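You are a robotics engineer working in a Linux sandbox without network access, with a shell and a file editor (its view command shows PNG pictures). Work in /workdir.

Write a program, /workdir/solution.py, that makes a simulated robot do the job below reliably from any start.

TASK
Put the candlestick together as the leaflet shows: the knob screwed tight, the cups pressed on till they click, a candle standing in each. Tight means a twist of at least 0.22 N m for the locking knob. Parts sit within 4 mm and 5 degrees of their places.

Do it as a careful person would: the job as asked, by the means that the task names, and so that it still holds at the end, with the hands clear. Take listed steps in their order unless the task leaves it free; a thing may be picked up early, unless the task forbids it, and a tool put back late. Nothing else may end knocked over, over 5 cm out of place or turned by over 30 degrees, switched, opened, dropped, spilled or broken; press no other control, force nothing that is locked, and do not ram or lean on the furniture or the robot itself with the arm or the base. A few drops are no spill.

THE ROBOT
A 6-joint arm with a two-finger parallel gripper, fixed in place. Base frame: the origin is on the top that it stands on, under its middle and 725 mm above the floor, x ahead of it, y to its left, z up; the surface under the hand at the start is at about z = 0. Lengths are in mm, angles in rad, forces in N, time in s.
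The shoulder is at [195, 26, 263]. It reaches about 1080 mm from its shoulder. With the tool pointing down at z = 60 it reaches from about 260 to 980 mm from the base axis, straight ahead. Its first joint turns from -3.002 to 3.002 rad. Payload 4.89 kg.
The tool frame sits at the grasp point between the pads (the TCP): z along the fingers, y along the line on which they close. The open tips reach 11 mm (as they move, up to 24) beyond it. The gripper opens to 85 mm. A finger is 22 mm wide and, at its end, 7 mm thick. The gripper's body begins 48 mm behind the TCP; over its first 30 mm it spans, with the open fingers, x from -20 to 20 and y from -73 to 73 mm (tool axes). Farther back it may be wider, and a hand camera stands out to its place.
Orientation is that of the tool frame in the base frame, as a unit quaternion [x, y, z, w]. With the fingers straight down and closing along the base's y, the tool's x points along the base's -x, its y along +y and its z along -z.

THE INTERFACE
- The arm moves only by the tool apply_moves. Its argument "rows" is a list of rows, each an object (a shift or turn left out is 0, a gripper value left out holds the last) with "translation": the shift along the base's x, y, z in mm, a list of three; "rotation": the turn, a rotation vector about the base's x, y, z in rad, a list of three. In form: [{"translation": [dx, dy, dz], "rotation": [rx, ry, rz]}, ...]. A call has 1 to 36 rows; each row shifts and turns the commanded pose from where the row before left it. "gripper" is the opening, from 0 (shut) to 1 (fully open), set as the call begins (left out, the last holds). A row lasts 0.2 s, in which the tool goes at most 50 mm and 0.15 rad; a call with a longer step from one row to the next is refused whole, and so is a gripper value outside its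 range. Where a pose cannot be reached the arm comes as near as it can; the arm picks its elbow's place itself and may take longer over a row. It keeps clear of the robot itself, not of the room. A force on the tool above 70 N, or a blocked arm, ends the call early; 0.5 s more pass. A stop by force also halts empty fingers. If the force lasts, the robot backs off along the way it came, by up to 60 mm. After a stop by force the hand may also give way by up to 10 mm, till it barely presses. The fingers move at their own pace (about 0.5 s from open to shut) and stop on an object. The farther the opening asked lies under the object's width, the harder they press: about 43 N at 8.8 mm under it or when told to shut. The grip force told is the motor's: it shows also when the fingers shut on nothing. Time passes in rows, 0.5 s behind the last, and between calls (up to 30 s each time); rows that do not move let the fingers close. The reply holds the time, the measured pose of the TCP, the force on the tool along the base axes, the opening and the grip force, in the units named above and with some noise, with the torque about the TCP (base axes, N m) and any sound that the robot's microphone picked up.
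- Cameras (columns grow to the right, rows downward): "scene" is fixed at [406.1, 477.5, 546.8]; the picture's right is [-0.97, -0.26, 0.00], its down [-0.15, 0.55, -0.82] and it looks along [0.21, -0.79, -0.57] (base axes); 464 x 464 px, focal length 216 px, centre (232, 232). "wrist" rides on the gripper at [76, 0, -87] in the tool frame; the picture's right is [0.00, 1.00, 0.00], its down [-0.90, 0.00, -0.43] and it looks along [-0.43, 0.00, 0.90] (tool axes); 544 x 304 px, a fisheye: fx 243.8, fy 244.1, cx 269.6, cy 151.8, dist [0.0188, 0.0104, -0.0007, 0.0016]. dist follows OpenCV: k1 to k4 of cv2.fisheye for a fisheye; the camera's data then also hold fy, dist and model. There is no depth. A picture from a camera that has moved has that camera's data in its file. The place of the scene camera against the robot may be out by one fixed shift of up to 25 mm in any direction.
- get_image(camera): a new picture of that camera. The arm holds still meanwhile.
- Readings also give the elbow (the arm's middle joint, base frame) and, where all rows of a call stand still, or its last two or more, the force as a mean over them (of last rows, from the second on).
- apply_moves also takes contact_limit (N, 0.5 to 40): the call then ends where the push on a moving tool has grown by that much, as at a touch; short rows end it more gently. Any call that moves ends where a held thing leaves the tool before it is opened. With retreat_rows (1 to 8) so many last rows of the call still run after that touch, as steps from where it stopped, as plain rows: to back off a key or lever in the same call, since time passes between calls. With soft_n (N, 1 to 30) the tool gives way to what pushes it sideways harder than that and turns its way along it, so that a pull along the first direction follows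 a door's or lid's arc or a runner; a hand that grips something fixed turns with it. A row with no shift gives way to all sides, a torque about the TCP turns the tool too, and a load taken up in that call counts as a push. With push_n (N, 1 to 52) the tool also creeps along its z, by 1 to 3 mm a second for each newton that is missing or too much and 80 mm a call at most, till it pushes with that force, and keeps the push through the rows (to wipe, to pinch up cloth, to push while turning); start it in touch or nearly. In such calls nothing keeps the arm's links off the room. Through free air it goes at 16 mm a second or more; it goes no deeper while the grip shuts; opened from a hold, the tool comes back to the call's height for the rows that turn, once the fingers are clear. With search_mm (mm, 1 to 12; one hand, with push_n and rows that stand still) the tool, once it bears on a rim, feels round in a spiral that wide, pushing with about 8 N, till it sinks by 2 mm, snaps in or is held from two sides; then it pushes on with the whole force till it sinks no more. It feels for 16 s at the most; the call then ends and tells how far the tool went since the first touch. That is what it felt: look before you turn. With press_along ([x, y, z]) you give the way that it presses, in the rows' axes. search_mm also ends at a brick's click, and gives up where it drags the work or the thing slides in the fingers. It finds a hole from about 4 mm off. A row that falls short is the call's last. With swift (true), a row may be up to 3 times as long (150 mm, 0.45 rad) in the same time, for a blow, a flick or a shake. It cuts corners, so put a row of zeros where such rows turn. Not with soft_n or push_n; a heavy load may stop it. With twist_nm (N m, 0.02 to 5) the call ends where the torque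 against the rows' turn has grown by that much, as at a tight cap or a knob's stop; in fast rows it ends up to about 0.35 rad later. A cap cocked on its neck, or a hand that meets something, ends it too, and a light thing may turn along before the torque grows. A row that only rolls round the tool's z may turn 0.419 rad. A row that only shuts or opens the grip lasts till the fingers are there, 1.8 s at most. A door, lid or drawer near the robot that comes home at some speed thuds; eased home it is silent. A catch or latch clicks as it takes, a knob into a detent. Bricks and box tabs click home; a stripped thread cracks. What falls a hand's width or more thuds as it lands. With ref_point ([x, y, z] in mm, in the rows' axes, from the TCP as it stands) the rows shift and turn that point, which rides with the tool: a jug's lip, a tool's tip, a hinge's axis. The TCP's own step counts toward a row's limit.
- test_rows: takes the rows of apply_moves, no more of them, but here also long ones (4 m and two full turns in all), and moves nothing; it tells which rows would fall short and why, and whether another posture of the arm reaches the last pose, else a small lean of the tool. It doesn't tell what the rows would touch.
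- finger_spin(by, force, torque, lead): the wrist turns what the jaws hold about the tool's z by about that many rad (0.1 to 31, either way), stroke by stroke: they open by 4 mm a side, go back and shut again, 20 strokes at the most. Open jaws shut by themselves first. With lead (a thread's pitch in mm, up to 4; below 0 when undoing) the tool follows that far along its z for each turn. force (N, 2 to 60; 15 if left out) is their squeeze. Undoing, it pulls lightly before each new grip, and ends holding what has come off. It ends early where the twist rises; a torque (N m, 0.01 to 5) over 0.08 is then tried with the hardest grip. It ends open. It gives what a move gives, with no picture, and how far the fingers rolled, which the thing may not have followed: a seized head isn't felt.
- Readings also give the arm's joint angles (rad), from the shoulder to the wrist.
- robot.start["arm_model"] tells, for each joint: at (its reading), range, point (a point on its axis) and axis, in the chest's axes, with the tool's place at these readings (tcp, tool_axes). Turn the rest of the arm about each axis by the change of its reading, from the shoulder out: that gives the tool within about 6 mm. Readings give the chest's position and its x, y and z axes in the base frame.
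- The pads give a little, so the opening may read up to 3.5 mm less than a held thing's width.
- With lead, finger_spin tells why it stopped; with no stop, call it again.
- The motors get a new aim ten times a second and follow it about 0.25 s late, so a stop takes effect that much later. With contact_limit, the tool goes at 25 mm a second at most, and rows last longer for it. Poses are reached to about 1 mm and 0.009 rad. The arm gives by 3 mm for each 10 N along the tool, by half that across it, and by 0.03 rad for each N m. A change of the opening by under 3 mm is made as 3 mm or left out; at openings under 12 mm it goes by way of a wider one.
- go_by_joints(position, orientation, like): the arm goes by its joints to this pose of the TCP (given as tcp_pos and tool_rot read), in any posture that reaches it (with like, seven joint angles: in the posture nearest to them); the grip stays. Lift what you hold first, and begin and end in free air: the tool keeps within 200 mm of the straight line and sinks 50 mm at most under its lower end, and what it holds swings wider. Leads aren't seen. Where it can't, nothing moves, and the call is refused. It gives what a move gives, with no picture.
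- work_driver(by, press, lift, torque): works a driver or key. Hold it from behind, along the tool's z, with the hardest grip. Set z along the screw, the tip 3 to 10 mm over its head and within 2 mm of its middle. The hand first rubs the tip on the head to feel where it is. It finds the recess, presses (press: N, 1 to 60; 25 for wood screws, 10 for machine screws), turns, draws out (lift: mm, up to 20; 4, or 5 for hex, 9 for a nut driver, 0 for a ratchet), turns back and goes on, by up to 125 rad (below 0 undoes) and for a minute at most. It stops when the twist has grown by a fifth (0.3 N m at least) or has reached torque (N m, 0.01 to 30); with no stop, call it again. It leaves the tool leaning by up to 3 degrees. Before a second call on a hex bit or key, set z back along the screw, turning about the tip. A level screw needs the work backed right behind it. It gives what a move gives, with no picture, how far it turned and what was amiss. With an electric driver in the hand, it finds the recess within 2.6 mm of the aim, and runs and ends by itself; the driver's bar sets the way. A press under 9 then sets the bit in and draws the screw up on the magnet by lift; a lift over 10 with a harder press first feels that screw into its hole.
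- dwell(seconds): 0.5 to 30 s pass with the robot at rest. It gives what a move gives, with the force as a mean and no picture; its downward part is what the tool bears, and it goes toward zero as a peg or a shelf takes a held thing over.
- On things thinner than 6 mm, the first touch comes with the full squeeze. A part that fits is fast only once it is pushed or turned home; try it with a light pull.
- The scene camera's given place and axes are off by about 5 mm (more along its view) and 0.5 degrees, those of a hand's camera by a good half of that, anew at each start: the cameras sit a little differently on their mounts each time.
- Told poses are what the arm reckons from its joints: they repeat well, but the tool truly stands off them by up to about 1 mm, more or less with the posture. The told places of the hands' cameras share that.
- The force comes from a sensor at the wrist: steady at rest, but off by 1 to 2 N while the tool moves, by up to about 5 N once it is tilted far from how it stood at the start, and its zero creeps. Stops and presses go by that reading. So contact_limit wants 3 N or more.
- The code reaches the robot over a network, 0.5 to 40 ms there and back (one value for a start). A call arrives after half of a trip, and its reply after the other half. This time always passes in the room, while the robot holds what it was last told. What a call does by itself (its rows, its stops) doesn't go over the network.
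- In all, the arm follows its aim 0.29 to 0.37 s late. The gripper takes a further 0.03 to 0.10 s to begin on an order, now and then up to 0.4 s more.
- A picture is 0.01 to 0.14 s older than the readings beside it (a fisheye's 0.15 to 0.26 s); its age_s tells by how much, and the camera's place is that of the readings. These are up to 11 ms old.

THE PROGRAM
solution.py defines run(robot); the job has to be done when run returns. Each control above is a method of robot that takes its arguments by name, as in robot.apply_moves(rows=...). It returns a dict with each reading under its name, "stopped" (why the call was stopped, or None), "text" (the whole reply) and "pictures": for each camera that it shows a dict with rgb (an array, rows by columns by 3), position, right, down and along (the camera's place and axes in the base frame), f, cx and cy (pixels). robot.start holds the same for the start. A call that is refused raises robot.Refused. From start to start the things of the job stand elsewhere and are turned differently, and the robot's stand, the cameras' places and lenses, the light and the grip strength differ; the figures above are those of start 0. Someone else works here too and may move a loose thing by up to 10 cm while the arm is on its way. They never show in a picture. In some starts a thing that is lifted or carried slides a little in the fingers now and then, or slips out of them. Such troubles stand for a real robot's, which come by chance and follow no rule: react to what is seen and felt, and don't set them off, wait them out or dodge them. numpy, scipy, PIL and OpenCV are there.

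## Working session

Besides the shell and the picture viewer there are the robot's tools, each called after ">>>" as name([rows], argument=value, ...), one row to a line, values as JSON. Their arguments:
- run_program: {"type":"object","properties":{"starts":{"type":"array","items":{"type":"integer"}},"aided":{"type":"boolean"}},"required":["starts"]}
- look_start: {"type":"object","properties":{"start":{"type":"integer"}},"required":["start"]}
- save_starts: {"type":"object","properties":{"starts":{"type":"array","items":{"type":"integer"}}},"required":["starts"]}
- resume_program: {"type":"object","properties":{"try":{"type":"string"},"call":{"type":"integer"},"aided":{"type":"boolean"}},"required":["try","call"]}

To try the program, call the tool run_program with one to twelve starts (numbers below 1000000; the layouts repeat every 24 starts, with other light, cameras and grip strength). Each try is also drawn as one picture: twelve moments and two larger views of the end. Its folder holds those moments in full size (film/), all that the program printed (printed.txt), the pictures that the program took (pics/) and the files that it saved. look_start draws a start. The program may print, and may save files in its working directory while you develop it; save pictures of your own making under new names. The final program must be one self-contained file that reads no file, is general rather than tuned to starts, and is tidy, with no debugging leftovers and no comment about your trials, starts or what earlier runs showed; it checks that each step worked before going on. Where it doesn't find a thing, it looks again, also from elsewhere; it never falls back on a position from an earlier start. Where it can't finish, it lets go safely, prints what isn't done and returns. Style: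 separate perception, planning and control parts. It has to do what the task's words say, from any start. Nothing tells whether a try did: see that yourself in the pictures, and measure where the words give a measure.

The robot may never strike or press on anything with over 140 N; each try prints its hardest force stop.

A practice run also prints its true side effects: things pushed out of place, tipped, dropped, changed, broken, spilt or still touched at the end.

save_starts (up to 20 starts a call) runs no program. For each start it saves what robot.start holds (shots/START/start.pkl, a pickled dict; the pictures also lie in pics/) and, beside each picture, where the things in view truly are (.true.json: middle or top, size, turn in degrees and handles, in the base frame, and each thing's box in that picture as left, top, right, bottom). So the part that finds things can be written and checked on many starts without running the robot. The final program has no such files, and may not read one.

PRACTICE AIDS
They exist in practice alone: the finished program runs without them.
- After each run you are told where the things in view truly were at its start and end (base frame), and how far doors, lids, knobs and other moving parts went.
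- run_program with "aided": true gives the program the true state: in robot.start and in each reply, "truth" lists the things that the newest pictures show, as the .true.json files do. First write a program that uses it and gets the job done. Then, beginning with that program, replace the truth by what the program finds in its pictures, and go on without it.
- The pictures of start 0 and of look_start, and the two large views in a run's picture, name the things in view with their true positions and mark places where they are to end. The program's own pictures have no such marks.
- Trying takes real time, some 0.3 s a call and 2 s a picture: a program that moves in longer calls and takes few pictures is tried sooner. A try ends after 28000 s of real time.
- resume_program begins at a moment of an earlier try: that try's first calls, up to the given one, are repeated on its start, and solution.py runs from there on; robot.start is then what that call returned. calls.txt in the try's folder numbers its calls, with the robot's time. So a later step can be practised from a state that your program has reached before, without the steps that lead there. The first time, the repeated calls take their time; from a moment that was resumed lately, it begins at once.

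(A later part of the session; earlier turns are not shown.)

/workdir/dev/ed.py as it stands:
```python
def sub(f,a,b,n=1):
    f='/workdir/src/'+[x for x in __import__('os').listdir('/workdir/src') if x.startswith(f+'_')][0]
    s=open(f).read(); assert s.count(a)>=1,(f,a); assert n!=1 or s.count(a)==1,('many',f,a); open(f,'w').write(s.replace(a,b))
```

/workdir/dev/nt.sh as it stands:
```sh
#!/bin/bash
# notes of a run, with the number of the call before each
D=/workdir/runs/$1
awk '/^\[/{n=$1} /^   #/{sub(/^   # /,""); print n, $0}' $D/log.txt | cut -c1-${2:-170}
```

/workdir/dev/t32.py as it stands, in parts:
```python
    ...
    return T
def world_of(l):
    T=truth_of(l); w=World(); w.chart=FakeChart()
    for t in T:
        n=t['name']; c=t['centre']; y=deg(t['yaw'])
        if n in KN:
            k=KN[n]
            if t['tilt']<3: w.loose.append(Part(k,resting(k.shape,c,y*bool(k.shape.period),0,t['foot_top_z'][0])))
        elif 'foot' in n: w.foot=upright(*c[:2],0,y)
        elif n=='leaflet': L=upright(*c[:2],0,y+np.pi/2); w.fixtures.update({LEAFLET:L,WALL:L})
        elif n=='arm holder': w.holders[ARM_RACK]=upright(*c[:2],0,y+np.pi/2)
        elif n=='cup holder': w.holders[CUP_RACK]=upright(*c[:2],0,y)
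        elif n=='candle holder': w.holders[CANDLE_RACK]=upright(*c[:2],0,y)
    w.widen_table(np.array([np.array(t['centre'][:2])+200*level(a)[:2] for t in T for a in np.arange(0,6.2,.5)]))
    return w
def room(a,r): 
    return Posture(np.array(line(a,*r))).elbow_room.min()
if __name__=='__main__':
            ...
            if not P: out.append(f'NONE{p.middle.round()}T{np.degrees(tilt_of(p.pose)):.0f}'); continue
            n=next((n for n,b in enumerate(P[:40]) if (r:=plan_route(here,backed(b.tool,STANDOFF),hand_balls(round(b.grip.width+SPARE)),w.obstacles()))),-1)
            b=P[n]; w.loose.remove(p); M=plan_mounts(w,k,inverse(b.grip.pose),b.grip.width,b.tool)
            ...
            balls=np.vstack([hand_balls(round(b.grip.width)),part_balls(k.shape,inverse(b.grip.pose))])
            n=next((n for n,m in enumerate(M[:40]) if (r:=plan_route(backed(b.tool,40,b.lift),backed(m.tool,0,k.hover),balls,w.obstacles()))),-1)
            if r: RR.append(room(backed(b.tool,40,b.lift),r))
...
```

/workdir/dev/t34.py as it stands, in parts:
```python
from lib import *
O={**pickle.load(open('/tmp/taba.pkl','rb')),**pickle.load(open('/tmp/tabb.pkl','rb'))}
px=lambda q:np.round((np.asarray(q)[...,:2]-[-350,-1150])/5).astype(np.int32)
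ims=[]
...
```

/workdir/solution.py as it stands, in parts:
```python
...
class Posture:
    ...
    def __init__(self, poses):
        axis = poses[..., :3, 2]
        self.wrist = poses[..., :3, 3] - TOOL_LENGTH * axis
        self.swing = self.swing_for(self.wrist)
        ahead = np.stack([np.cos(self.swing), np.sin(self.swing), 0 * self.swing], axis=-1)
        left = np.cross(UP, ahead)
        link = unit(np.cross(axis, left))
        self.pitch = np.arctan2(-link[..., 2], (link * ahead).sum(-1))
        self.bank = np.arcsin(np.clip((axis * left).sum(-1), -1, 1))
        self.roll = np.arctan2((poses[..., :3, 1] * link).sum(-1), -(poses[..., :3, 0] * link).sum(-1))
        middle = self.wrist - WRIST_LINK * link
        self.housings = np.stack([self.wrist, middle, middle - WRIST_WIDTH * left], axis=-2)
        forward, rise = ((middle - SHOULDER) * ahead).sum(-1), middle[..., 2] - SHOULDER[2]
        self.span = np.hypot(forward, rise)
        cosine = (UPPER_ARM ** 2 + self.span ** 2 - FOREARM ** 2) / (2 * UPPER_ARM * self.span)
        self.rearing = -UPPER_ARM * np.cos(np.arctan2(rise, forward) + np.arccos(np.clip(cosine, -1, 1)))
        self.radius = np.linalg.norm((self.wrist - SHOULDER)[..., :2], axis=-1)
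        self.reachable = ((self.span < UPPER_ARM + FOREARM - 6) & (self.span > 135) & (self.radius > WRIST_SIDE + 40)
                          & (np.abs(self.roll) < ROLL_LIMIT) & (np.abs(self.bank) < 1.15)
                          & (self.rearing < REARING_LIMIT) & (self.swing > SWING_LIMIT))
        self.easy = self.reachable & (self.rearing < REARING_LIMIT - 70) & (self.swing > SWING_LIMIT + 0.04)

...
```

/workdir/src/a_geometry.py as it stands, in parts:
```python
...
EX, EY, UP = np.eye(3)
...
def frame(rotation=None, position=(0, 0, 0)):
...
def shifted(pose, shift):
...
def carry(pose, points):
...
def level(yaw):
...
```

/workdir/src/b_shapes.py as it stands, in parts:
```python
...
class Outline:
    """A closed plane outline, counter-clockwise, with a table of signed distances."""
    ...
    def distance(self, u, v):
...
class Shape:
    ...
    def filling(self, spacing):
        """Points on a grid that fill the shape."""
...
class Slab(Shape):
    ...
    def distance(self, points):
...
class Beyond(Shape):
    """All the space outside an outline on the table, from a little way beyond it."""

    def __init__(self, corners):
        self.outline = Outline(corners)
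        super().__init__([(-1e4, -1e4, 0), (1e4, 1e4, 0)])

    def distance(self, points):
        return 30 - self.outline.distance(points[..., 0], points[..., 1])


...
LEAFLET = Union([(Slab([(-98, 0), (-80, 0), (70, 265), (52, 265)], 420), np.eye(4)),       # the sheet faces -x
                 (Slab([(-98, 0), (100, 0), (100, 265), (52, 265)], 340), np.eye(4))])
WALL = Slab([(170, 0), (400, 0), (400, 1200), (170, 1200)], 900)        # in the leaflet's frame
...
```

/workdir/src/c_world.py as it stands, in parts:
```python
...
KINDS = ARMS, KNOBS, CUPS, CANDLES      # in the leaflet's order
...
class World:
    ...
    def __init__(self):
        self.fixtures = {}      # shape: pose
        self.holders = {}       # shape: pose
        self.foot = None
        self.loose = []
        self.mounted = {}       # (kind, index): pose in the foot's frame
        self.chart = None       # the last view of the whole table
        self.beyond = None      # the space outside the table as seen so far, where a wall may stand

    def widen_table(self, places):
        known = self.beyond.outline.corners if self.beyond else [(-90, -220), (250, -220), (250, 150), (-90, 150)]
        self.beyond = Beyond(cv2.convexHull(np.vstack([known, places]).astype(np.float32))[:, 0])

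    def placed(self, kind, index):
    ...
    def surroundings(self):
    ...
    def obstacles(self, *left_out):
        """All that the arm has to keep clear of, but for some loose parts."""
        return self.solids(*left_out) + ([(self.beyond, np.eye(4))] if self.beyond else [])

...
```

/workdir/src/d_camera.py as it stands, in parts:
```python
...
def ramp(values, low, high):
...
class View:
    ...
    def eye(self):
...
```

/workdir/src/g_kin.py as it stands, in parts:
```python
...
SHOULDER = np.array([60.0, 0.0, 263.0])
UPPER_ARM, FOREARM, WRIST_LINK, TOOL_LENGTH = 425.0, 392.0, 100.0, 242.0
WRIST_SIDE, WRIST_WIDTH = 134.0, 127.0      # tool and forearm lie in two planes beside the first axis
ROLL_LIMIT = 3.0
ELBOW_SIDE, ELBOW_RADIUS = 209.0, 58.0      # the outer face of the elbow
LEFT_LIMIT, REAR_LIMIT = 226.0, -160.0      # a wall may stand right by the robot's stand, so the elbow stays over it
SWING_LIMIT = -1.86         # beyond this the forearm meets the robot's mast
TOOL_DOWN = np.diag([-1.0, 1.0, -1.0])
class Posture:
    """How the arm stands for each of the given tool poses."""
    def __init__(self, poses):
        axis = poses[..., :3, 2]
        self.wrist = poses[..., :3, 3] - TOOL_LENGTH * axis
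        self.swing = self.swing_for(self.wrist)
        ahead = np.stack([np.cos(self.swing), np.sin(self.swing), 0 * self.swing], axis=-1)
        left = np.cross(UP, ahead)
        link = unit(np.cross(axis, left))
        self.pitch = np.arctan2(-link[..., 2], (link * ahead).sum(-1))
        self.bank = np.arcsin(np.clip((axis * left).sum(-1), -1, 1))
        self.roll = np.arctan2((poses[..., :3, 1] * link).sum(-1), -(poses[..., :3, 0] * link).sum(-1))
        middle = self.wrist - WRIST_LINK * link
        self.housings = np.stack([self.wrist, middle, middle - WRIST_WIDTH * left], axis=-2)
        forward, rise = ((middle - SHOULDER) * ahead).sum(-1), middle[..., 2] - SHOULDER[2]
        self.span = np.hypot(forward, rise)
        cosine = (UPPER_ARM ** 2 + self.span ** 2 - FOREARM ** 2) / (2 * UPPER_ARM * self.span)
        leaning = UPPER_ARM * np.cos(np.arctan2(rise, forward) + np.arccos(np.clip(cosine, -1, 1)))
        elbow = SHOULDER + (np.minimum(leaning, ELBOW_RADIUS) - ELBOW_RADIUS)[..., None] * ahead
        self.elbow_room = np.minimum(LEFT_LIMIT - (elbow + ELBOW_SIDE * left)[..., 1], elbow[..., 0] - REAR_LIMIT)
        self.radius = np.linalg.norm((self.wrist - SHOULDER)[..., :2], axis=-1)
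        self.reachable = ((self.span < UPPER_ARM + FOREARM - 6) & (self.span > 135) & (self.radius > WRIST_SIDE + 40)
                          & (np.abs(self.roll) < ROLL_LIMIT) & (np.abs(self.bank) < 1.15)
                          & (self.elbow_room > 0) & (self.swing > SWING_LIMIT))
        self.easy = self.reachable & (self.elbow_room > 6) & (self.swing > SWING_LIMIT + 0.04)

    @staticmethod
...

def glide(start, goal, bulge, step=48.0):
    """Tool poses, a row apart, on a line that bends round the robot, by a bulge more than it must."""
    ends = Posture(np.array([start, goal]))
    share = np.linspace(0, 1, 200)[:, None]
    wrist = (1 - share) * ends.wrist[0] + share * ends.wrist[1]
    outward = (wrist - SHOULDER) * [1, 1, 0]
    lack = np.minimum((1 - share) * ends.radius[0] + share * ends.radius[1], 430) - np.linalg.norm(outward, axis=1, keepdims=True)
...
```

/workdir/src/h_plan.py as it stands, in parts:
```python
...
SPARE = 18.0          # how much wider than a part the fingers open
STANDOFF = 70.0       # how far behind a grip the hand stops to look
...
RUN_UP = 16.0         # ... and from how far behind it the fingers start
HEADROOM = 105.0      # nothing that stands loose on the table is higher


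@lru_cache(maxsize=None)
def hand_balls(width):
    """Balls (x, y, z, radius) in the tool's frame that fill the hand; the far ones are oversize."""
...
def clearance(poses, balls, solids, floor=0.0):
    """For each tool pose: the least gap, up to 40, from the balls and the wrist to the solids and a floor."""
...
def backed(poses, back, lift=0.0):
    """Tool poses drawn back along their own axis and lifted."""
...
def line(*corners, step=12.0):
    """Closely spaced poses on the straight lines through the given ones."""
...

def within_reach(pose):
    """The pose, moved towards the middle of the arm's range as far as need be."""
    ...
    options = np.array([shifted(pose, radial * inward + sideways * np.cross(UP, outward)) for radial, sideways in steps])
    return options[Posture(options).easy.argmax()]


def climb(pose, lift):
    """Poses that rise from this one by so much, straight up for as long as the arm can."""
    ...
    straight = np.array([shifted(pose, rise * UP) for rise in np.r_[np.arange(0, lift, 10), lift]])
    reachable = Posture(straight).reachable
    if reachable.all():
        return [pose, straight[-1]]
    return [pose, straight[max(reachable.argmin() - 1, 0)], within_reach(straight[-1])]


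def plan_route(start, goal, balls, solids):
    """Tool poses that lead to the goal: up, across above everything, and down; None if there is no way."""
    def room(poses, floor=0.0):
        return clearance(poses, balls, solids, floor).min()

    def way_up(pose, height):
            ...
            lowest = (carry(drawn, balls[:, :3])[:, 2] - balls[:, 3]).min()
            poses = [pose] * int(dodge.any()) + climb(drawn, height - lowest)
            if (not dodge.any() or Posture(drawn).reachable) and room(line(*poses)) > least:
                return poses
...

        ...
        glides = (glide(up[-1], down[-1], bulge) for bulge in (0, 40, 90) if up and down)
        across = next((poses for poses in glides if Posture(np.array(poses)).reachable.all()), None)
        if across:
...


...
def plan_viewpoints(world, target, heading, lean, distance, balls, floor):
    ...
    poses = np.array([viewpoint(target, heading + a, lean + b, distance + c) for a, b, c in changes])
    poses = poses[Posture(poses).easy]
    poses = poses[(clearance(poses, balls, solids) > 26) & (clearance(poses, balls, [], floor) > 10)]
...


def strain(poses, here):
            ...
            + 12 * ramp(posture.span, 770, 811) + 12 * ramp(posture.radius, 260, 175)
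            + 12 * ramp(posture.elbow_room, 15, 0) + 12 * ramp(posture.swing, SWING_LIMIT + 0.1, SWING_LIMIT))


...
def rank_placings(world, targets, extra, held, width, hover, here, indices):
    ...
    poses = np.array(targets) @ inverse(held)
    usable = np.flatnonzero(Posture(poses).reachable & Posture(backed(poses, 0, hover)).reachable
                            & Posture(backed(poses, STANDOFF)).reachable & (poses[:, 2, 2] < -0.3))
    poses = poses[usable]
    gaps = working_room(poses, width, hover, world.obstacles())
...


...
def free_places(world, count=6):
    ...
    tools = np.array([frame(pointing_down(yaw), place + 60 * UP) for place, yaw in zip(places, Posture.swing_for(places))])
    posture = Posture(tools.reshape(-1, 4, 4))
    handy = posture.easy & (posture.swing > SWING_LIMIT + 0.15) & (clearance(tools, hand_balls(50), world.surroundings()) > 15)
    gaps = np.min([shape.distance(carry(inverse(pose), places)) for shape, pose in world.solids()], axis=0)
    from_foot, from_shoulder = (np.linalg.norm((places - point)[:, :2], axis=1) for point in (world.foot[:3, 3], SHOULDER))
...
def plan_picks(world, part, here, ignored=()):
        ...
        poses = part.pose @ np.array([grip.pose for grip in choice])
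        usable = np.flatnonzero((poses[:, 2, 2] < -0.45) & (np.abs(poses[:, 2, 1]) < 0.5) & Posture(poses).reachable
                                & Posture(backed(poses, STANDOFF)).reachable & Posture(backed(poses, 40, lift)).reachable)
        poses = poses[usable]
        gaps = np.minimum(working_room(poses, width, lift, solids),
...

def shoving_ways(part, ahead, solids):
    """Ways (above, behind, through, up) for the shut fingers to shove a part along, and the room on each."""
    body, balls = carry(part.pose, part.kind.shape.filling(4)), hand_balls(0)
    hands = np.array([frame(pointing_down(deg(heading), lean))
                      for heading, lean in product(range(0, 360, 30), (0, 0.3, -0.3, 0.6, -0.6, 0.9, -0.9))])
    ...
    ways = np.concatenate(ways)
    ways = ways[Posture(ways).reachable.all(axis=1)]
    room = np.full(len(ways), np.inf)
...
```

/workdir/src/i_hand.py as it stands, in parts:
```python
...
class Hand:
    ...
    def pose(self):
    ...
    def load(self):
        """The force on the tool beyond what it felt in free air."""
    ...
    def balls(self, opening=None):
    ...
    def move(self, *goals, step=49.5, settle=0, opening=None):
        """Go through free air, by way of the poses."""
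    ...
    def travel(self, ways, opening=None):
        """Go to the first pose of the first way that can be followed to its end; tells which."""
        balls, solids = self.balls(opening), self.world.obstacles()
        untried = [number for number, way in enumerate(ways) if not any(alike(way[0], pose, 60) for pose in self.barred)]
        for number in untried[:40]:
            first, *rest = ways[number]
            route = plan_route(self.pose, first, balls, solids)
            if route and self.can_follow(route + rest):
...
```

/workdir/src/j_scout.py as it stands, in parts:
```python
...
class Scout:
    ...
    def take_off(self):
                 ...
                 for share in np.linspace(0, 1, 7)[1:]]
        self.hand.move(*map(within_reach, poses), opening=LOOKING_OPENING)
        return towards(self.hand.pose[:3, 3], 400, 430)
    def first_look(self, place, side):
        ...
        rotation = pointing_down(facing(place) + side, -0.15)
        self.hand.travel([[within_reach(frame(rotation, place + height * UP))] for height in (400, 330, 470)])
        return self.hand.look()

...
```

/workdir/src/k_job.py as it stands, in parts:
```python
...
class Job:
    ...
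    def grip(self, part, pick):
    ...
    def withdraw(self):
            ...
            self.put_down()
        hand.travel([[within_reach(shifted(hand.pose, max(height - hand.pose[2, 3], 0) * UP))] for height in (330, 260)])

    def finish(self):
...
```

View /workdir/view/a.png

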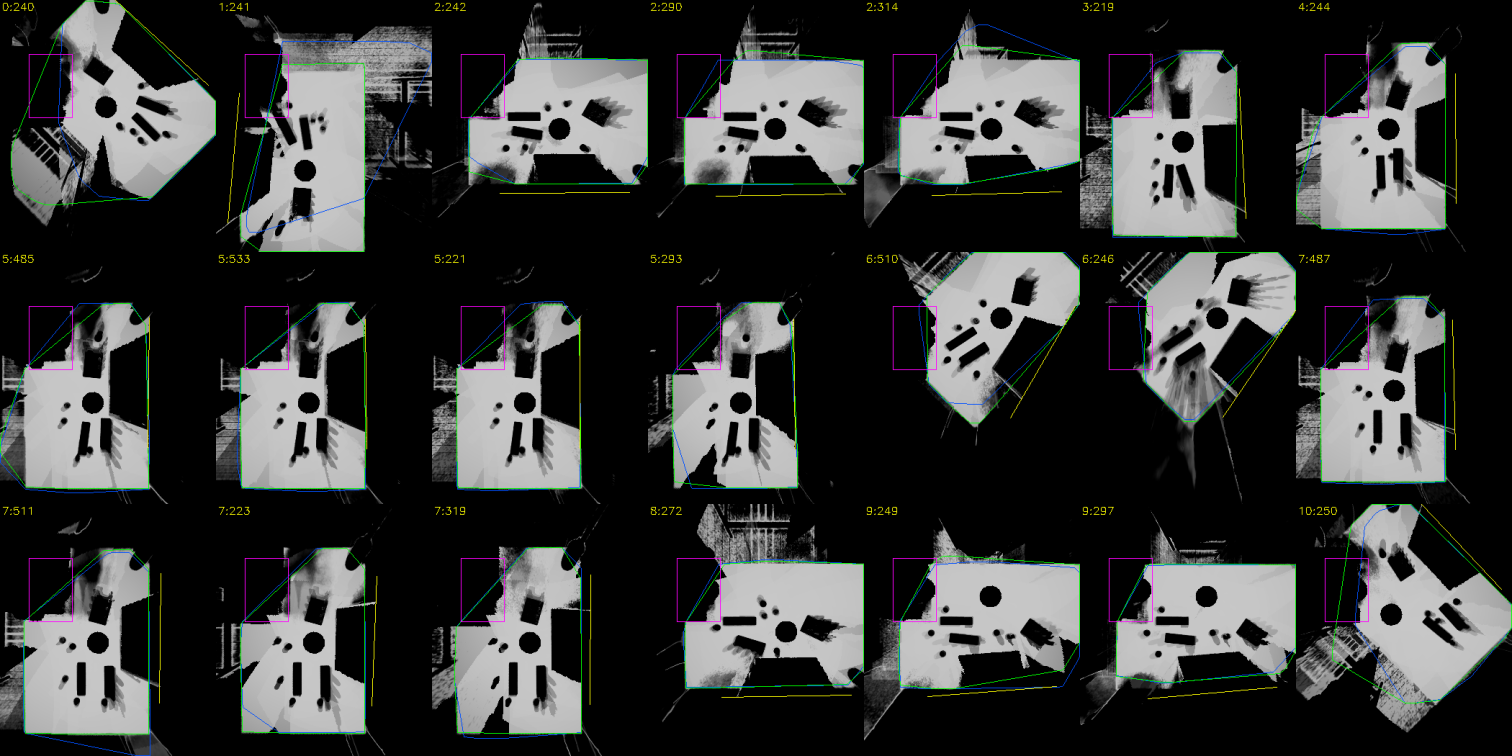

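View /workdir/view/b.png

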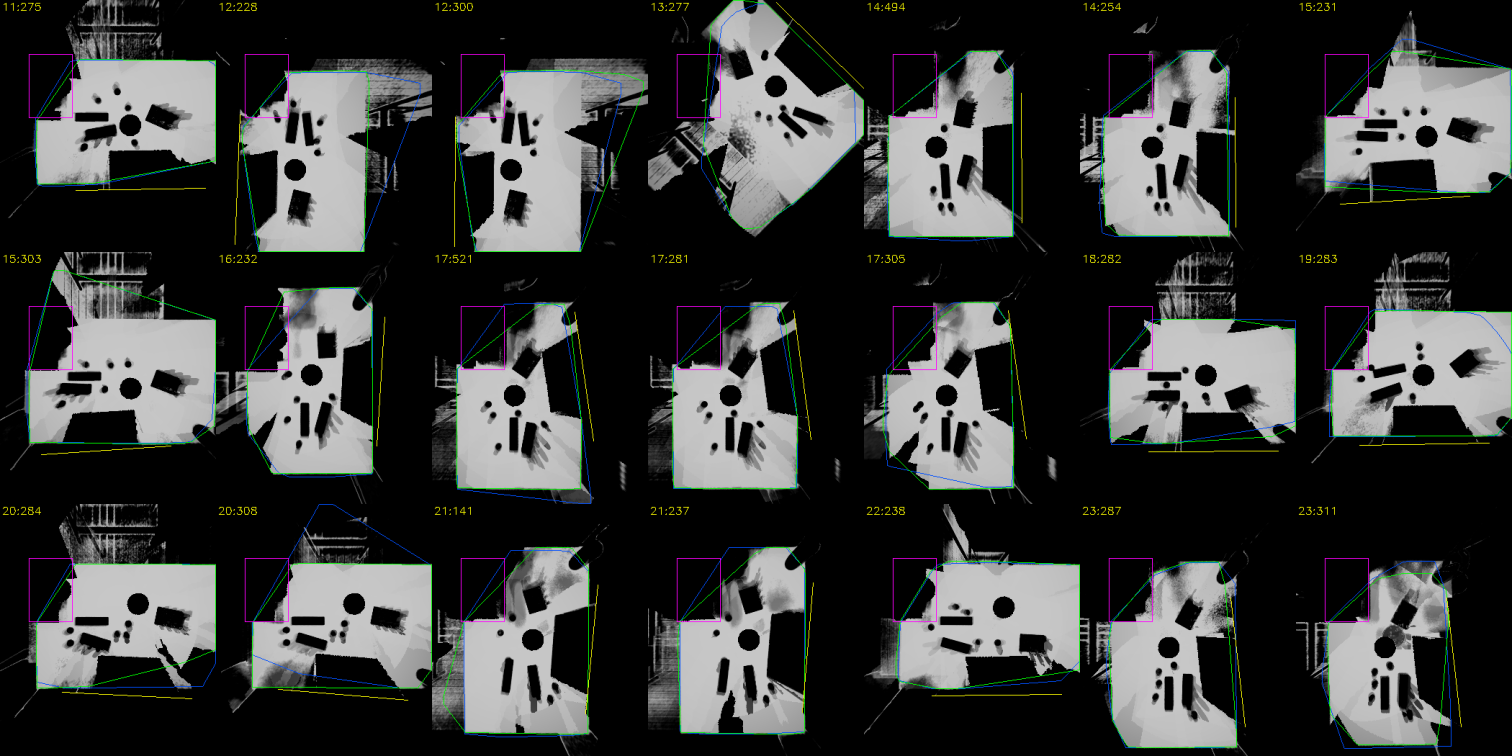

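```bash
cd /workdir/dev; grep -n "reachable\|\.easy\|within_reach\|climb(\|plan_route\|beyond" ../src/*.py | cut -c1-60,200 > /dev/null; python3 - <<'E'
from ed import sub
sub('b','''    """All the space outside an outline on the table, from a little way beyond it."""

    def __init__(self, corners):
        self.outline = Outline(corners)
''','''    """All the space outside the hull of some places on the table, from a little way beyond it."""

    def __init__(self, places):
        self.outline = Outline(cv2.convexHull(np.array(places, np.float32))[:, 0])
''')
sub('b','return 30 - self.outline','return 25 - self.outline')
sub('c','''        self.beyond = None      # the space outside the table as seen so far, where a wall may stand

    def widen_table(self, places):
        known = self.beyond.outline.corners if self.beyond else [(-90, -220), (250, -220), (250, 150), (-90, 150)]
        self.beyond = Beyond(cv2.convexHull(np.vstack([known, places]).astype(np.float32))[:, 0])
''','''        self.table_seen = False
        self.beyond = Beyond(list(product((-135, 265), (-201, 201))))       # where a wall may stand

    def widen_table(self, places):
        """Take these places (x, y) as part of the table; at first, only the ground under the robot is."""
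        self.beyond, self.table_seen = Beyond(np.vstack([self.beyond.outline.corners, places])), True
''')
sub('c','''([(self.beyond, np.eye(4))] if self.beyond else [])''','''[(self.beyond, np.eye(4))] * self.table_seen''')
sub('g','''ELBOW_SIDE, ELBOW_RADIUS = 209.0, 58.0      # the outer face of the elbow
LEFT_LIMIT, REAR_LIMIT = 226.0, -160.0      # a wall may stand right by the robot's stand, so the elbow stays over it
''','''ELBOW_FACES, ELBOW_RADIUS = (209.0, -50.0), 58.0      # how far to the left of the first axis the elbow ends
''')
sub('g','''        leaning = UPPER_ARM * np.cos(np.arctan2(rise, forward) + np.arccos(np.clip(cosine, -1, 1)))
        elbow = SHOULDER + (np.minimum(leaning, ELBOW_RADIUS) - ELBOW_RADIUS)[..., None] * ahead
        self.elbow_room = np.minimum(LEFT_LIMIT - (elbow + ELBOW_SIDE * left)[..., 1], elbow[..., 0] - REAR_LIMIT)
''','''        self.rearing = -UPPER_ARM * np.cos(np.arctan2(rise, forward) + np.arccos(np.clip(cosine, -1, 1)))
        hindmost = SHOULDER - np.maximum(self.rearing + ELBOW_RADIUS, 0)[..., None] * ahead
        self.elbow = np.array([hindmost + side * left for side in ELBOW_FACES])
''')
sub('g','''        self.reachable = ((self.span < UPPER_ARM + FOREARM - 6) & (self.span > 135) & (self.radius > WRIST_SIDE + 40)
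                          & (np.abs(self.roll) < ROLL_LIMIT) & (np.abs(self.bank) < 1.15)
                          & (self.elbow_room > 0) & (self.swing > SWING_LIMIT))
        self.easy = self.reachable & (self.elbow_room > 6) & (self.swing > SWING_LIMIT + 0.04)
''','')
sub('g','''def glide(start''','''def reachable(world, poses, spare=0.0):
    """Which tool poses the arm can take with its elbow over the table, and with some mm to spare."""
    posture = Posture(np.asarray(poses))
    return ((posture.span < UPPER_ARM + FOREARM - 6) & (posture.span > 135) & (posture.radius > WRIST_SIDE + 40)
            & (np.abs(posture.roll) < ROLL_LIMIT) & (np.abs(posture.bank) < 1.15)
            & (posture.swing > SWING_LIMIT + spare / 150) & (world.beyond.distance(posture.elbow).min(0) > spare))


def glide(start''')
sub('h','''HEADROOM = 105.0      # nothing that stands loose on the table is higher
''','''HEADROOM = 105.0      # nothing that stands loose on the table is higher
EASE = 6.0            # how far the arm keeps from its limits where it has the choice
''')
sub('h','def within_reach(pose):','def within_reach(world, pose):')
sub('h','options[Posture(options).easy.argmax()]','options[reachable(world, options, EASE).argmax()]')
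sub('h','def climb(pose, lift):','def climb(world, pose, lift):')
sub('h','''    reachable = Posture(straight).reachable
    if reachable.all():
        return [pose, straight[-1]]
    return [pose, straight[max(reachable.argmin() - 1, 0)], within_reach(straight[-1])]
''','''    possible = reachable(world, straight)
    if possible.all():
        return [pose, straight[-1]]
    return [pose, straight[max(possible.argmin() - 1, 0)], within_reach(world, straight[-1])]
''')
sub('h','def plan_route(start, goal, balls, solids):','def plan_route(world, start, goal, balls):')
sub('h','return clearance(poses, balls, solids, floor).min()','return clearance(poses, balls, world.obstacles(), floor).min()')
sub('h','climb(drawn,','climb(world, drawn,')
sub('h','Posture(drawn).reachable','reachable(world, drawn)')
sub('h','Posture(np.array(poses)).reachable.all()','reachable(world, poses).all()')
sub('h','poses[Posture(poses).easy]','poses[reachable(world, poses, EASE)]')
sub('h','12 * ramp(posture.elbow_room, 15, 0)','12 * ramp(posture.rearing, 40, 190)')
sub('h','''    usable = np.flatnonzero(Posture(poses).reachable & Posture(backed(poses, 0, hover)).reachable
                            & Posture(backed(poses, STANDOFF)).reachable & (poses[:, 2, 2] < -0.3))
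''','''    stations = [poses, backed(poses, 0, hover), backed(poses, STANDOFF)]
    usable = np.flatnonzero(reachable(world, stations).all(0) & (poses[:, 2, 2] < -0.3))
''')
sub('h','''    posture = Posture(tools.reshape(-1, 4, 4))
    handy = posture.easy & (posture.swing > SWING_LIMIT + 0.15) & (clearance(tools, hand_balls(50), world.surroundings()) > 15)
''','''    tools = tools.reshape(-1, 4, 4)
    handy = (reachable(world, tools, EASE) & (Posture(tools).swing > SWING_LIMIT + 0.15)
             & (clearance(tools, hand_balls(50), world.surroundings()) > 15))
''')
sub('h','''        usable = np.flatnonzero((poses[:, 2, 2] < -0.45) & (np.abs(poses[:, 2, 1]) < 0.5) & Posture(poses).reachable
                                & Posture(backed(poses, STANDOFF)).reachable & Posture(backed(poses, 40, lift)).reachable)
''','''        usable = np.flatnonzero(reachable(world, [poses, backed(poses, STANDOFF), backed(poses, 40, lift)]).all(0)
                                & (poses[:, 2, 2] < -0.45) & (np.abs(poses[:, 2, 1]) < 0.5))
''')
sub('h','def shoving_ways(part, ahead, solids):','def shoving_ways(world, part, ahead):')
sub('h','''    body, balls = carry(part.pose, part.kind.shape.filling(4)), hand_balls(0)
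''','''    body, balls, solids = carry(part.pose, part.kind.shape.filling(4)), hand_balls(0), world.obstacles(part)
''')
sub('h','ways[Posture(ways).reachable.all(axis=1)]','ways[reachable(world, ways).all(axis=1)]')
sub('h','shoving_ways(part, ahead, solids)','shoving_ways(world, part, ahead)')
sub('i','''        balls, solids = self.balls(opening), self.world.obstacles()
''','''        balls = self.balls(opening)
''')
sub('i','plan_route(self.pose, first, balls, solids)','plan_route(self.world, self.pose, first, balls)')
sub('j','self.hand.move(*map(within_reach, poses), opening','self.hand.move(*[within_reach(self.world, pose) for pose in poses], opening')
sub('j','''        self.hand.travel([[within_reach(frame(rotation, place + height * UP))] for height in (400, 330, 470)])
''','''        poses = [frame(rotation, place + height * UP) for height in (400, 330, 470)]
        self.hand.travel([[within_reach(self.world, pose)] for pose in poses])
''')
sub('k','''        hand.travel([[within_reach(shifted(hand.pose, max(height - hand.pose[2, 3], 0) * UP))] for height in (330, 260)])
''','''        poses = [backed(hand.pose, 0, max(height - hand.pose[2, 3], 0)) for height in (330, 260)]
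        hand.travel([[within_reach(self.world, pose)] for pose in poses])
''')
E
grep -n "\.reachable\|\.easy\|within_reach" ../src/*.py
python3 - <<'E'
s=open('/workdir/dev/t32.py').read()
s=s.replace("    w.widen_table(np.array([np.array(t['centre'][:2])+200*level(a)[:2] for t in T for a in np.arange(0,6.2,.5)]))",
"    d=[d for r,d in O.items() if int(r.split('start')[1])%24==l][-1]; w.widen_table(d['b0']); w.widen_table(d['b1']); w.fixtures.update({LEAFLET:d['L'],WALL:d['L']})")
s=s.replace("def world_of","O={**pickle.load(open('/tmp/taba.pkl','rb')),**pickle.load(open('/tmp/tabb.pkl','rb'))}\ndef world_of")
s=s.replace("Posture(np.array(line(a,*r))).elbow_room.min()","w.beyond.distance(Posture(np.array(line(a,*r))).elbow).min()")
s=s.replace("plan_route(here,backed(b.tool,STANDOFF),hand_balls(round(b.grip.width+SPARE)),w.obstacles())","plan_route(w,here,backed(b.tool,STANDOFF),hand_balls(round(b.grip.width+SPARE)))")
s=s.replace("plan_route(backed(b.tool,40,b.lift),backed(m.tool,0,k.hover),balls,w.obstacles())","plan_route(w,backed(b.tool,40,b.lift),backed(m.tool,0,k.hover),balls)")
open('/workdir/dev/t32.py','w').write(s)
E
export OMP_NUM_THREADS=1 OPENBLAS_NUM_THREADS=1; (python3 t32.py $(seq 0 11) > /tmp/a.txt 2>&1 &) ; python3 t32.py $(seq 12 23) > /tmp/b.txt 2>&1; sleep 15; cat /tmp/a.txt /tmp/b.txt
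```

```text
../src/h_plan.py:72:def within_reach(world, pose):
../src/h_plan.py:89:    return [pose, straight[max(possible.argmin() - 1, 0)], within_reach(world, straight[-1])]
../src/j_scout.py:58:        self.hand.move(*[within_reach(self.world, pose) for pose in poses], opening=LOOKING_OPENING)
../src/j_scout.py:65:        self.hand.travel([[within_reach(self.world, pose)] for pose in poses])
../src/k_job.py:333:        hand.travel([[within_reach(self.world, pose)] for pose in poses])
0 arm: 15 16 30(20, -10) 79(5, -30)->down0 knob: 2 cup: 0 1 2 26(10, 20) candle: 1 0 4 19(20, 30) 22s room [ 3.  4. 18.]
1 arm: 16 13 16 17 knob: 77(11, 20)->down0 cup: 0 1 80(10, -30)->down0 candle: 0 0 6 28(20, -20) 26s room [ 76.  78. 106.]
2 arm: 15 13 17 19 knob: 0 cup: 3 1 2 3 candle: 8 2 0 0 28s room [101. 114. 134.]
3 arm: 15 16 19 24 knob: 6 cup: 1 1 2 6 candle: 1 1 1 1 25s room [-0.  1.  3.]
4 arm: 15 17 19 44R knob: 2 cup: 12(10, -10) 2 1 candle: 2 0 3 18(20, -20) 25s room [-2.  1.  1.]
5 arm: 14 16 28 42(20, 10)R knob: 70(11, -10)->down0 cup: 1 1 6 candle: 2 1 0 0 21s room [-1.  1.  4.]
6 arm: 13 12 16 14 knob: 0 cup: 1 2 15(10, -20) candle: 1 0 0 0 27s room [36. 36. 69.]
7 arm: 14 16 19 22 knob: 6 cup: 12(10, -10) 1 4 3 candle: 1 0 0 3 27s room [2. 5. 6.]
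8 arm: 19 16 19 25 knob: 0 cup: 3 1 2 13(10, -10) candle: 1 0 0 0 27s room [2. 2. 8.]
9 arm: 15 15 16 19 knob: 0 cup: 1 16(10, -20) 11(10, -10) 18(10, 20) candle: 0 0 0 15(20, 20) 28s room [2. 2. 2.]
10 arm: 11 12 26(20, 10) 34(20, 10) knob: 4 cup: 1 3 candle: 2 0 14 22(20, -20) 32s room [4. 4. 4.]
11 arm: 15 12 16 17 knob: 0 cup: 16(10, -10) 19(10, 20) 1 5 candle: 33(20, 20) 4 0 0 27s room [4. 6. 8.]
12 arm: 15 12 18 25R knob: 3 cup: 4 85(10, -30)->down0 0 78(10, -30)->down0 candle: 1 0 0 10(20, -10) 23s room [0. 0. 2.]
13 arm: 25(20, -10) 26(20, -10) 30(20, -10) 23 knob: 6 cup: 4 1 3 3 candle: 1 0 0 0 25s room [1. 1. 1.]
14 arm: 15 16 20 31 knob: 7 cup: 4 1 6 24(10, 20) candle: 2 0 7 14(20, 20) 31s room [0. 1. 1.]
15 arm: 18 16 19 24 knob: 1 cup: 1 1 12(10, -10) 8 candle: 0 0 0 10(20, 10) 31s room [ 97. 110. 121.]
16 arm: 13 16 20 25 knob: 89(11, -30)->down0 cup: 1 2 7 9 candle: 0 0 9 17(20, -20) 32s room [18. 19. 20.]
17 arm: 11 12 14 34R knob: 77(11, -20)->down0 cup: 17(10, -10) 6 4 5 candle: 2 0 3 6 26s room [2. 3. 3.]
18 arm: 13 12 15 14 knob: 8 cup: 15(10, 20) 1 5 5 candle: 0 0 0 0 29s room [ 3. 14. 18.]
19 arm: 16 16 19 22 knob: 0 cup: 16(10, 20) 2 18(10, -20) 15(10, -10) candle: 0 0 0 0 32s room [2. 4. 8.]
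20 arm: 18 16 19 24 knob: 0 cup: 2 1 7 3 candle: 1 0 0 0 28s room [ 91. 106. 110.]
21 arm: 14 16 22 37(20, -10) knob: 77(11, -10)->down0 cup: 1 11(10, -10) 1 5 candle: 2 0 0 1 26s room [2. 3. 6.]
22 arm: 14 13 17 24R knob: 1 cup: 3 1 12(10, 10) 19(10, -20) candle: 0 0 0 0 30s room [2. 4. 4.]
23 arm: 15 16 19 31 knob: 20 cup: 1 2 1 18(10, 10) candle: 4 0 0 2 31s room [1. 3. 3.]
```

```bash
cd /workdir; dev/nt.sh 031_start311 170 | grep -v "holder\|spot" | head -70
```

```text
[7] leaflet scores [0.9 0.9 0.9 0.0 0.0 0.0 0.5 0.9] [7.0 7.0 7.0 156.0 -121.0 -132.0 -3.0 7.0]
[7] leaflet ([572.7 -523.5] 6.58)
[16] foot [265.0 -400.0 0.0] 0.03 [265.2 -397.3 0.0] [3.2 -3.5 -2.3]
[28] foot [660.0 110.0 0.0] 0.02 [657.0 122.7 0.1] [4.1 -4.4 13.4]
[31] SETBACK there is no free way for the arm
[39] leaflet scores [0.8 0.8 0.8 0.1 0.0 0.0 0.8 0.8] [9.0 9.0 9.0 73.0 -128.0 -128.0 9.0 9.0]
[39] leaflet ([573.6 -510.3] 8.82)
[48] foot [640.0 95.0 0.0] 0.10 [647.5 89.7 -0.3] [-4.1 0.9 -26.5]
[60] foot [305.0 -335.0 0.0] 0.96 [321.7 -324.6 -0.5] [1.2 0.6 -1.1]
[69] leaflet scores [1.4 1.4 1.4 0.0 0.0 0.0 0.6 1.4] [6.0 6.0 6.0 153.0 173.0 -124.0 -10.0 6.0]
[69] leaflet ([574.8 -522.3] 6.30)
[72] pick arm (45 20 0 0 10.00) 19 0.80 [0.4 -0.5 0.2] [369.4 -234.2 39.5]
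[73] at grip [0.7 0.3 0.1]
[78] DROPPED arm [356.7 -252.3 206.9]
[79] SETBACK the arm slipped out of the fingers
[89] examined arm 0.75 [355.9 -287.8 17.8] 85.43
[89] truth (([356.0 -287.0 19.0] 85))
[92] pick arm (27 0 1 -1 -15 3.40) 409 0.78 [-0.4 0.3 0.6] [355.9 -287.8 17.8]
[93] at grip [1.9 1.5 6.9]
[93] SETBACK the fingers met something on their way to the arm
[105] examined arm 0.82 [355.3 -287.4 18.6] 84.27
[105] truth (([356.0 -287.0 19.0] 85))
[108] pick arm (27 0 -1 -1 -15 3.40) 408 0.65 [0.1 -0.1 0.2] [355.3 -287.4 18.6]
[109] at grip [2.6 2.3 6.5]
[109] SETBACK the fingers met something on their way to the arm
[121] examined arm 0.82 [355.5 -287.3 18.6] 83.80
[121] truth (([356.0 -287.0 19.0] 85))
[124] pick arm (27 0 1 -1 -15 3.40) 409 0.83 [-0.1 -0.3 -0.2] [355.5 -287.3 18.6]
[125] at grip [-0.6 -0.4 -0.4]
[130] held arm 0.58 [1.6 -0.6 -2.8] [-0.5 -0.0 0.1]
[132] put down arm 90.00 [0.8 -0.7 3.4]
[143] examined arm 0.75 [129.8 -490.4 4.3] 89.96
[143] truth (([131.0 -491.0 5.0] 90))
[146] pick arm (70 90 -1 -1 0 3.40) 345 0.75 [0.1 -0.2 -0.6] [129.8 -490.4 5.5]
[147] at grip [0.1 0.3 0.5]
[152] held arm 0.75 [-1.9 -0.0 0.8] [0.0 -0.1 -0.0]
[154] put down arm 90.00 [0.5 -0.2 -0.7]
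[165] examined arm 0.76 [129.5 -490.4 5.0] 89.68
[165] truth (([130.0 -491.0 5.0] 90))
[168] pick arm (70 90 1 -1 0 3.40) 349 0.73 [0.6 0.3 0.3] [129.5 -490.4 5.5]
[169] at grip [0.5 -0.7 0.1]
[174] held arm 0.75 [-0.4 -0.2 0.5] [0.0 -0.1 0.1]
[176] put down arm 90.00 [0.2 -0.3 0.1]
[187] examined arm 0.79 [130.0 -490.2 4.7] 90.17
[187] truth (([131.0 -491.0 5.0] 90))
[190] pick arm (70 90 -1 -1 0 3.40) 346 0.73 [0.1 -0.3 -0.5] [130.0 -490.2 5.4]
[191] at grip [-0.9 0.2 -0.6]
[196] held arm 0.75 [-1.3 -0.1 0.7] [-0.1 0.1 0.3]
[198] put down arm 90.00 [0.4 -0.0 -0.5]
[209] examined arm 0.78 [129.3 -490.3 4.4] 90.11
[209] truth (([130.0 -491.0 5.0] 90))
[212] pick arm (70 90 1 -1 0 3.40) 348 0.83 [-0.1 -0.1 0.0] [129.3 -490.3 5.2]
[213] at grip [-0.3 -0.1 0.0]
[218] held arm 0.82 [-0.0 -0.2 0.0] [0.1 0.1 -0.0]
[220] put down arm 90.00 [0.5 0.5 0.4]
[231] examined arm 0.78 [130.1 -489.5 4.8] 90.25
[231] truth (([131.0 -490.0 5.0] 90))
[234] pick arm (70 90 -1 -1 0 3.40) 349 0.75 [0.2 -0.2 -0.3] [130.1 -489.5 5.1]
[235] at grip [0.1 -0.2 0.1]
[240] held arm 0.78 [-1.3 -0.0 0.4] [-0.0 -0.1 -0.0]
[242] put down arm 90.00 [-0.4 0.6 -0.4]
[253] examined arm 0.79 [128.3 -489.9 5.0] 90.09
[253] truth (([129.0 -490.0 5.0] 90))
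[256] pick arm (70 90 1 -1 0 3.40) 342 0.67 [0.4 0.5 0.1] [128.3 -489.9 5.7]
[257] at grip [-0.1 0.2 -0.2]
[262] held arm 0.73 [-0.4 -0.1 0.7] [0.0 -0.0 0.0]
[264] put down arm 90.00 [0.3 0.1 0.2]
[275] examined arm 0.74 [129.8 -490.2 4.6] 90.04
[275] truth (([131.0 -491.0 5.0] 90))
[278] pick arm (70 90 -1 -1 0 3.40) 346 0.75 [0.1 -0.2 -0.7] [129.8 -490.2 5.4]
```

```bash
cd /workdir; dev/nt.sh 031_start319 150 | grep -v "spot\|carrier\|insert\|confirm" | sed -n 1,110p
```

```text
[7] leaflet scores [1.2 1.2 1.2 0.0 0.0 0.3 1.2 1.2] [-0.0 -0.0 -1.0 69.0 136.0 -41.0 -1.0 -0.0]
[7] leaflet ([576.9 -343.7] -0.27)
[16] foot [325.0 -365.0 0.0] 0.95 [327.2 -364.9 -0.5] [-2.2 3.5 -1.6]
[25] leaflet scores [1.9 1.9 0.1 0.0 -0.0 1.1 1.2 1.9] [-1.0 -0.0 44.0 81.0 165.0 -10.0 -7.0 -0.0]
[25] leaflet ([577.8 -344.2] -0.30)
[28] pick arm (45 20 0 0 10.00) 13 0.84 [0.2 1.2 -1.1] [326.9 -211.8 40.8]
[29] at grip [-0.5 0.1 0.3]
[34] DROPPED arm [342.6 -318.0 205.7]
[35] SETBACK the arm slipped out of the fingers
[45] examined arm 0.82 [374.2 -246.7 4.1] 90.51
[45] truth (([375.0 -247.0 5.0] 90))
[48] pick arm (99.30 38 1 1 0 3.40) 388 0.81 [0.1 0.1 -0.3] [374.2 -246.7 5.4]
[49] at grip [0.3 0.2 7.8]
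[49] SETBACK the fingers met something on their way to the arm
[61] holder 0.49 [0.9 2.0 -0.1]
[61] examined arm 0.85 [374.2 -247.2 4.1] 91.04
[61] truth (([374.0 -247.0 5.0] 90))
[64] pick arm (99.30 38 -1 1 0 3.40) 388 0.75 [0.1 0.1 -0.4] [374.2 -247.2 5.5]
[65] at grip [-0.2 -0.3 7.4]
[65] SETBACK the fingers met something on their way to the arm
[77] holder 0.48 [0.7 4.0 -0.1]
[77] examined arm 0.87 [373.9 -247.3 4.0] 91.54
[77] truth (([374.0 -247.0 5.0] 90))
[80] pick arm (99.30 38 1 1 0 3.40) 384 0.77 [-0.1 1.1 -0.4] [373.9 -247.3 5.9]
[81] at grip [0.2 0.8 0.4]
[82] SETBACK the grip on the arm is 26 mm wide
[95] holder 0.53 [-0.1 0.1 -0.1]
[95] examined arm 0.86 [373.1 -250.9 3.8] 91.15
[95] truth (([373.0 -251.0 5.0] 90))
[98] pick arm (99.30 38 -1 1 0 3.40) 387 0.76 [0.1 -0.3 -0.4] [373.1 -250.9 5.7]
[99] at grip [0.5 -0.3 7.6]
[99] SETBACK the fingers met something on their way to the arm
[111] holder 0.57 [0.7 -0.3 -0.0]
[111] examined arm 0.83 [373.3 -251.0 3.9] 91.27
[111] truth (([373.0 -251.0 5.0] 90))
[114] pick arm (99.30 38 1 1 15 3.40) 396 0.79 [-0.0 0.3 -0.3] [373.3 -251.0 5.5]
[115] at grip [-0.3 -1.6 7.2]
[115] SETBACK the fingers met something on their way to the arm
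[127] holder 0.48 [-0.8 0.1 -0.1]
[127] examined arm 0.84 [372.8 -251.0 3.8] 91.33
[127] truth (([373.0 -251.0 5.0] 90))
[130] pick arm (99.30 38 1 1 15 3.40) 400 0.72 [0.2 0.6 -0.2] [372.8 -251.0 5.7]
[131] at grip [-1.1 -1.4 6.9]
[131] SETBACK the fingers met something on their way to the arm
[143] holder 0.49 [0.5 -0.1 -0.0]
[143] examined arm 0.83 [372.3 -250.7 3.9] 91.25
[143] truth (([372.0 -251.0 5.0] 90))
[146] pick arm (99.30 38 -1 1 -15 3.40) 402 0.71 [0.4 0.0 -0.5] [372.3 -250.7 5.5]
[147] at grip [-0.7 -0.1 1.7]
[148] SETBACK the grip on the arm is 26 mm wide
[161] holder 0.55 [-0.4 0.2 -0.0]
[161] examined arm 0.85 [371.9 -254.0 3.6] 91.27
[161] truth (([372.0 -254.0 5.0] 90))
[164] pick arm (99.30 38 1 1 0 3.40) 388 0.83 [-0.3 0.9 -0.2] [371.9 -254.0 5.5]
[165] at grip [-0.0 -0.2 7.5]
[165] SETBACK the fingers met something on their way to the arm
[177] holder 0.50 [0.0 0.1 0.1]
[177] examined arm 0.84 [371.8 -253.7 3.7] 91.31
[177] truth (([372.0 -254.0 5.0] 90))
[180] pick arm (99.30 38 -1 1 0 3.40) 387 0.75 [-0.0 -0.3 -0.4] [371.8 -253.7 5.6]
[181] at grip [0.6 -0.5 7.5]
[181] SETBACK the fingers met something on their way to the arm
[193] holder 0.52 [0.3 -0.4 -0.0]
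[193] examined arm 0.81 [371.4 -253.7 4.0] 91.07
[193] truth (([372.0 -254.0 5.0] 90))
[196] pick arm (99.30 38 1 1 0 3.40) 389 0.83 [-0.3 0.9 -0.1] [371.4 -253.7 5.3]
[197] at grip [0.0 -0.1 7.5]
[197] SETBACK the fingers met something on their way to the arm
[209] holder 0.48 [0.6 0.0 0.0]
[209] examined arm 0.85 [371.5 -253.8 3.8] 91.27
[209] truth (([371.0 -254.0 5.0] 90))
[212] pick arm (99.30 38 -1 1 -15 3.40) 402 0.76 [0.1 0.1 -0.6] [371.5 -253.8 5.5]
[213] at grip [0.8 -0.3 2.1]
[218] held arm 0.32 [-4.7 0.3 -1.3] [-0.1 -3.5 0.1]
[220] put down arm 90.00 [0.6 0.0 3.2]
[231] examined arm 0.85 [483.5 21.6 3.6] 91.51
[231] truth (([484.0 21.0 5.0] 90))
[234] pick arm (109.50 -65 270) 169 0.78 [-0.4 -0.0 -1.3] [483.5 21.6 5.6]
[235] at grip [0.7 -0.2 -0.1]
[240] held arm 0.23 [-1.2 -1.0 3.3] [-0.1 -0.0 0.1]
[242] put down arm 0.00 [0.6 0.7 2.8]
[248] pick arm (55 20 0 0 10.00) 16 0.23 [-2.4 -1.8 -0.0] [490.0 -70.0 28.0]
[257] examined arm 0.85 [488.4 -52.9 4.1] 89.93
[257] truth (([489.0 -53.0 5.0] 90))
[260] pick arm (27 45 270) 149 0.81 [0.2 0.3 -0.0] [488.4 -52.9 5.1]
[261] at grip [-0.1 0.1 0.3]
[266] held arm 0.48 [0.8 -0.7 1.9] [0.2 10.7 -0.0]
[269] held arm 0.51 [-0.5 -0.0 3.2] [0.1 5.9 -0.1]
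[272] held arm 0.46 [0.5 0.1 -2.5] [0.0 -6.0 -0.2]
[274] put down arm 90.00 [0.3 -0.1 -1.8]
[285] examined arm 0.82 [491.7 21.8 3.9] 90.70
[285] truth (([492.0 22.0 5.0] 90))
[288] pick arm (27 55 270) 144 0.72 [-0.2 -0.0 -0.5] [491.7 21.8 5.8]
[289] at grip [0.3 0.8 0.6]
[290] SETBACK the grip on the arm is 21 mm wide
[302] examined arm 0.84 [503.4 -70.9 4.4] 90.74
[302] truth (([504.0 -70.0 5.0] 90))
[305] pick arm (70 90 1 -1 0 3.40) 345 0.73 [0.5 0.6 -0.1] [503.4 -70.9 5.6]
[306] at grip [0.1 -0.6 -0.1]
[311] held arm 0.75 [-0.1 -0.1 0.7] [0.0 0.3 0.3]
[313] put down arm 90.00 [0.8 -0.1 0.8]
[324] examined arm 0.80 [490.3 19.7 3.8] 91.14
[324] truth (([491.0 20.0 5.0] 90))
[327] pick arm (27 -65 90) 185 0.73 [0.3 0.1 -1.1] [490.3 19.7 5.5]
[328] at grip [-0.5 -0.3 -0.8]
[333] held arm 0.63 [-4.5 1.0 5.0] [-0.3 0.3 -0.2]
[335] put down arm 0.00 [0.3 0.1 -0.4]
[340] pick arm (45 20 0 0 10.00) 6 0.73 [-0.3 -0.9 0.2] [490.0 -70.0 28.0]
[341] at grip [0.5 -0.2 0.3]
[346] DROPPED arm [469.6 -69.1 166.7]
```

```bash
cd /workdir/dev; cat > t35.py <<'E'
from lib import *
import collections
for k in KINDS:
    R=collections.defaultdict(list)
    for g in k.grips:
        gaps=[]
        for back in (0,5,10,20):
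            b=hand_balls(round(g.width+SPARE)); c=carry(backed(g.pose,back),b[:,:3]); gaps.append((k.shape.distance(c)-b[:,3]).min())
        b=hand_balls(round(g.width)); c=carry(g.pose,b[:,:3]); shut=(k.shape.distance(c)-b[:,3]).min()
        R[g.family[:2] if len(g.family)!=3 else g.family[:1],g.width].append((min(gaps),shut))
    for f,v in R.items(): v=np.array(v); print(k.name,f,len(v),'open',v[:,0].min().round(1),v[:,0].max().round(1),'shut',v[:,1].min().round(1),v[:,1].max().round(1))
E
python3 t35.py
```

```text
arm ((45, 20), 10.0) 18 open 9.0 9.0 shut -0.0 -0.0
arm ((55, 20), 10.0) 18 open 9.0 9.0 shut -0.0 -0.0
arm ((66, 20), 10.0) 18 open 9.0 9.0 shut -0.0 -0.0
arm ((28, 5), 35.0) 22 open 2.7 5.7 shut -2.1 -1.0
arm ((28, 2), 35.0) 22 open 3.8 6.2 shut -2.1 -0.4
arm ((27,), 33.0) 20 open 1.9 8.0 shut -2.8 -0.7
arm ((109.5,), 21.0) 20 open 1.9 7.9 shut -2.5 -0.6
arm ((70, 90), 21.5) 40 open 6.9 9.2 shut 0.0 0.2
arm ((99.3, 38), 22.0) 40 open -3.2 5.7 shut -6.8 -0.5
arm ((108.3, 14), 21.0) 40 open 1.3 9.9 shut -2.4 1.1
arm ((27, 0), 33.0) 40 open -2.7 9.6 shut -5.5 0.4
knob ((0, 11), 32.3) 408 open 8.7 8.7 shut -0.3 -0.3
knob ((0, 6), 32.3) 408 open 8.7 8.8 shut -0.3 -0.2
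knob ((0, 2), 32.3) 408 open 8.7 8.8 shut -0.3 -0.2
knob ((0, 9), 46.0) 432 open 9.0 9.0 shut -0.0 -0.0
cup ((0, 10), 26.9) 408 open 3.4 5.8 shut 0.0 0.5
cup ((0, 5), 26.9) 408 open 3.0 5.8 shut 0.0 0.6
cup ((0, 2), 26.9) 408 open 3.2 6.0 shut 0.0 0.6
cup ((0, 9), 39.0) 432 open 8.8 9.0 shut -0.3 -0.1
candle ((0, 20), 19.8) 408 open 6.8 8.7 shut -2.3 -0.2
candle ((0, 8), 19.8) 408 open 6.8 8.8 shut -2.3 -0.3
candle ((0, 0), 19.8) 840 open 6.8 9.0 shut -2.3 0.1
candle ((0, 15), 19.8) 432 open 8.7 8.8 shut -0.3 0.0
```

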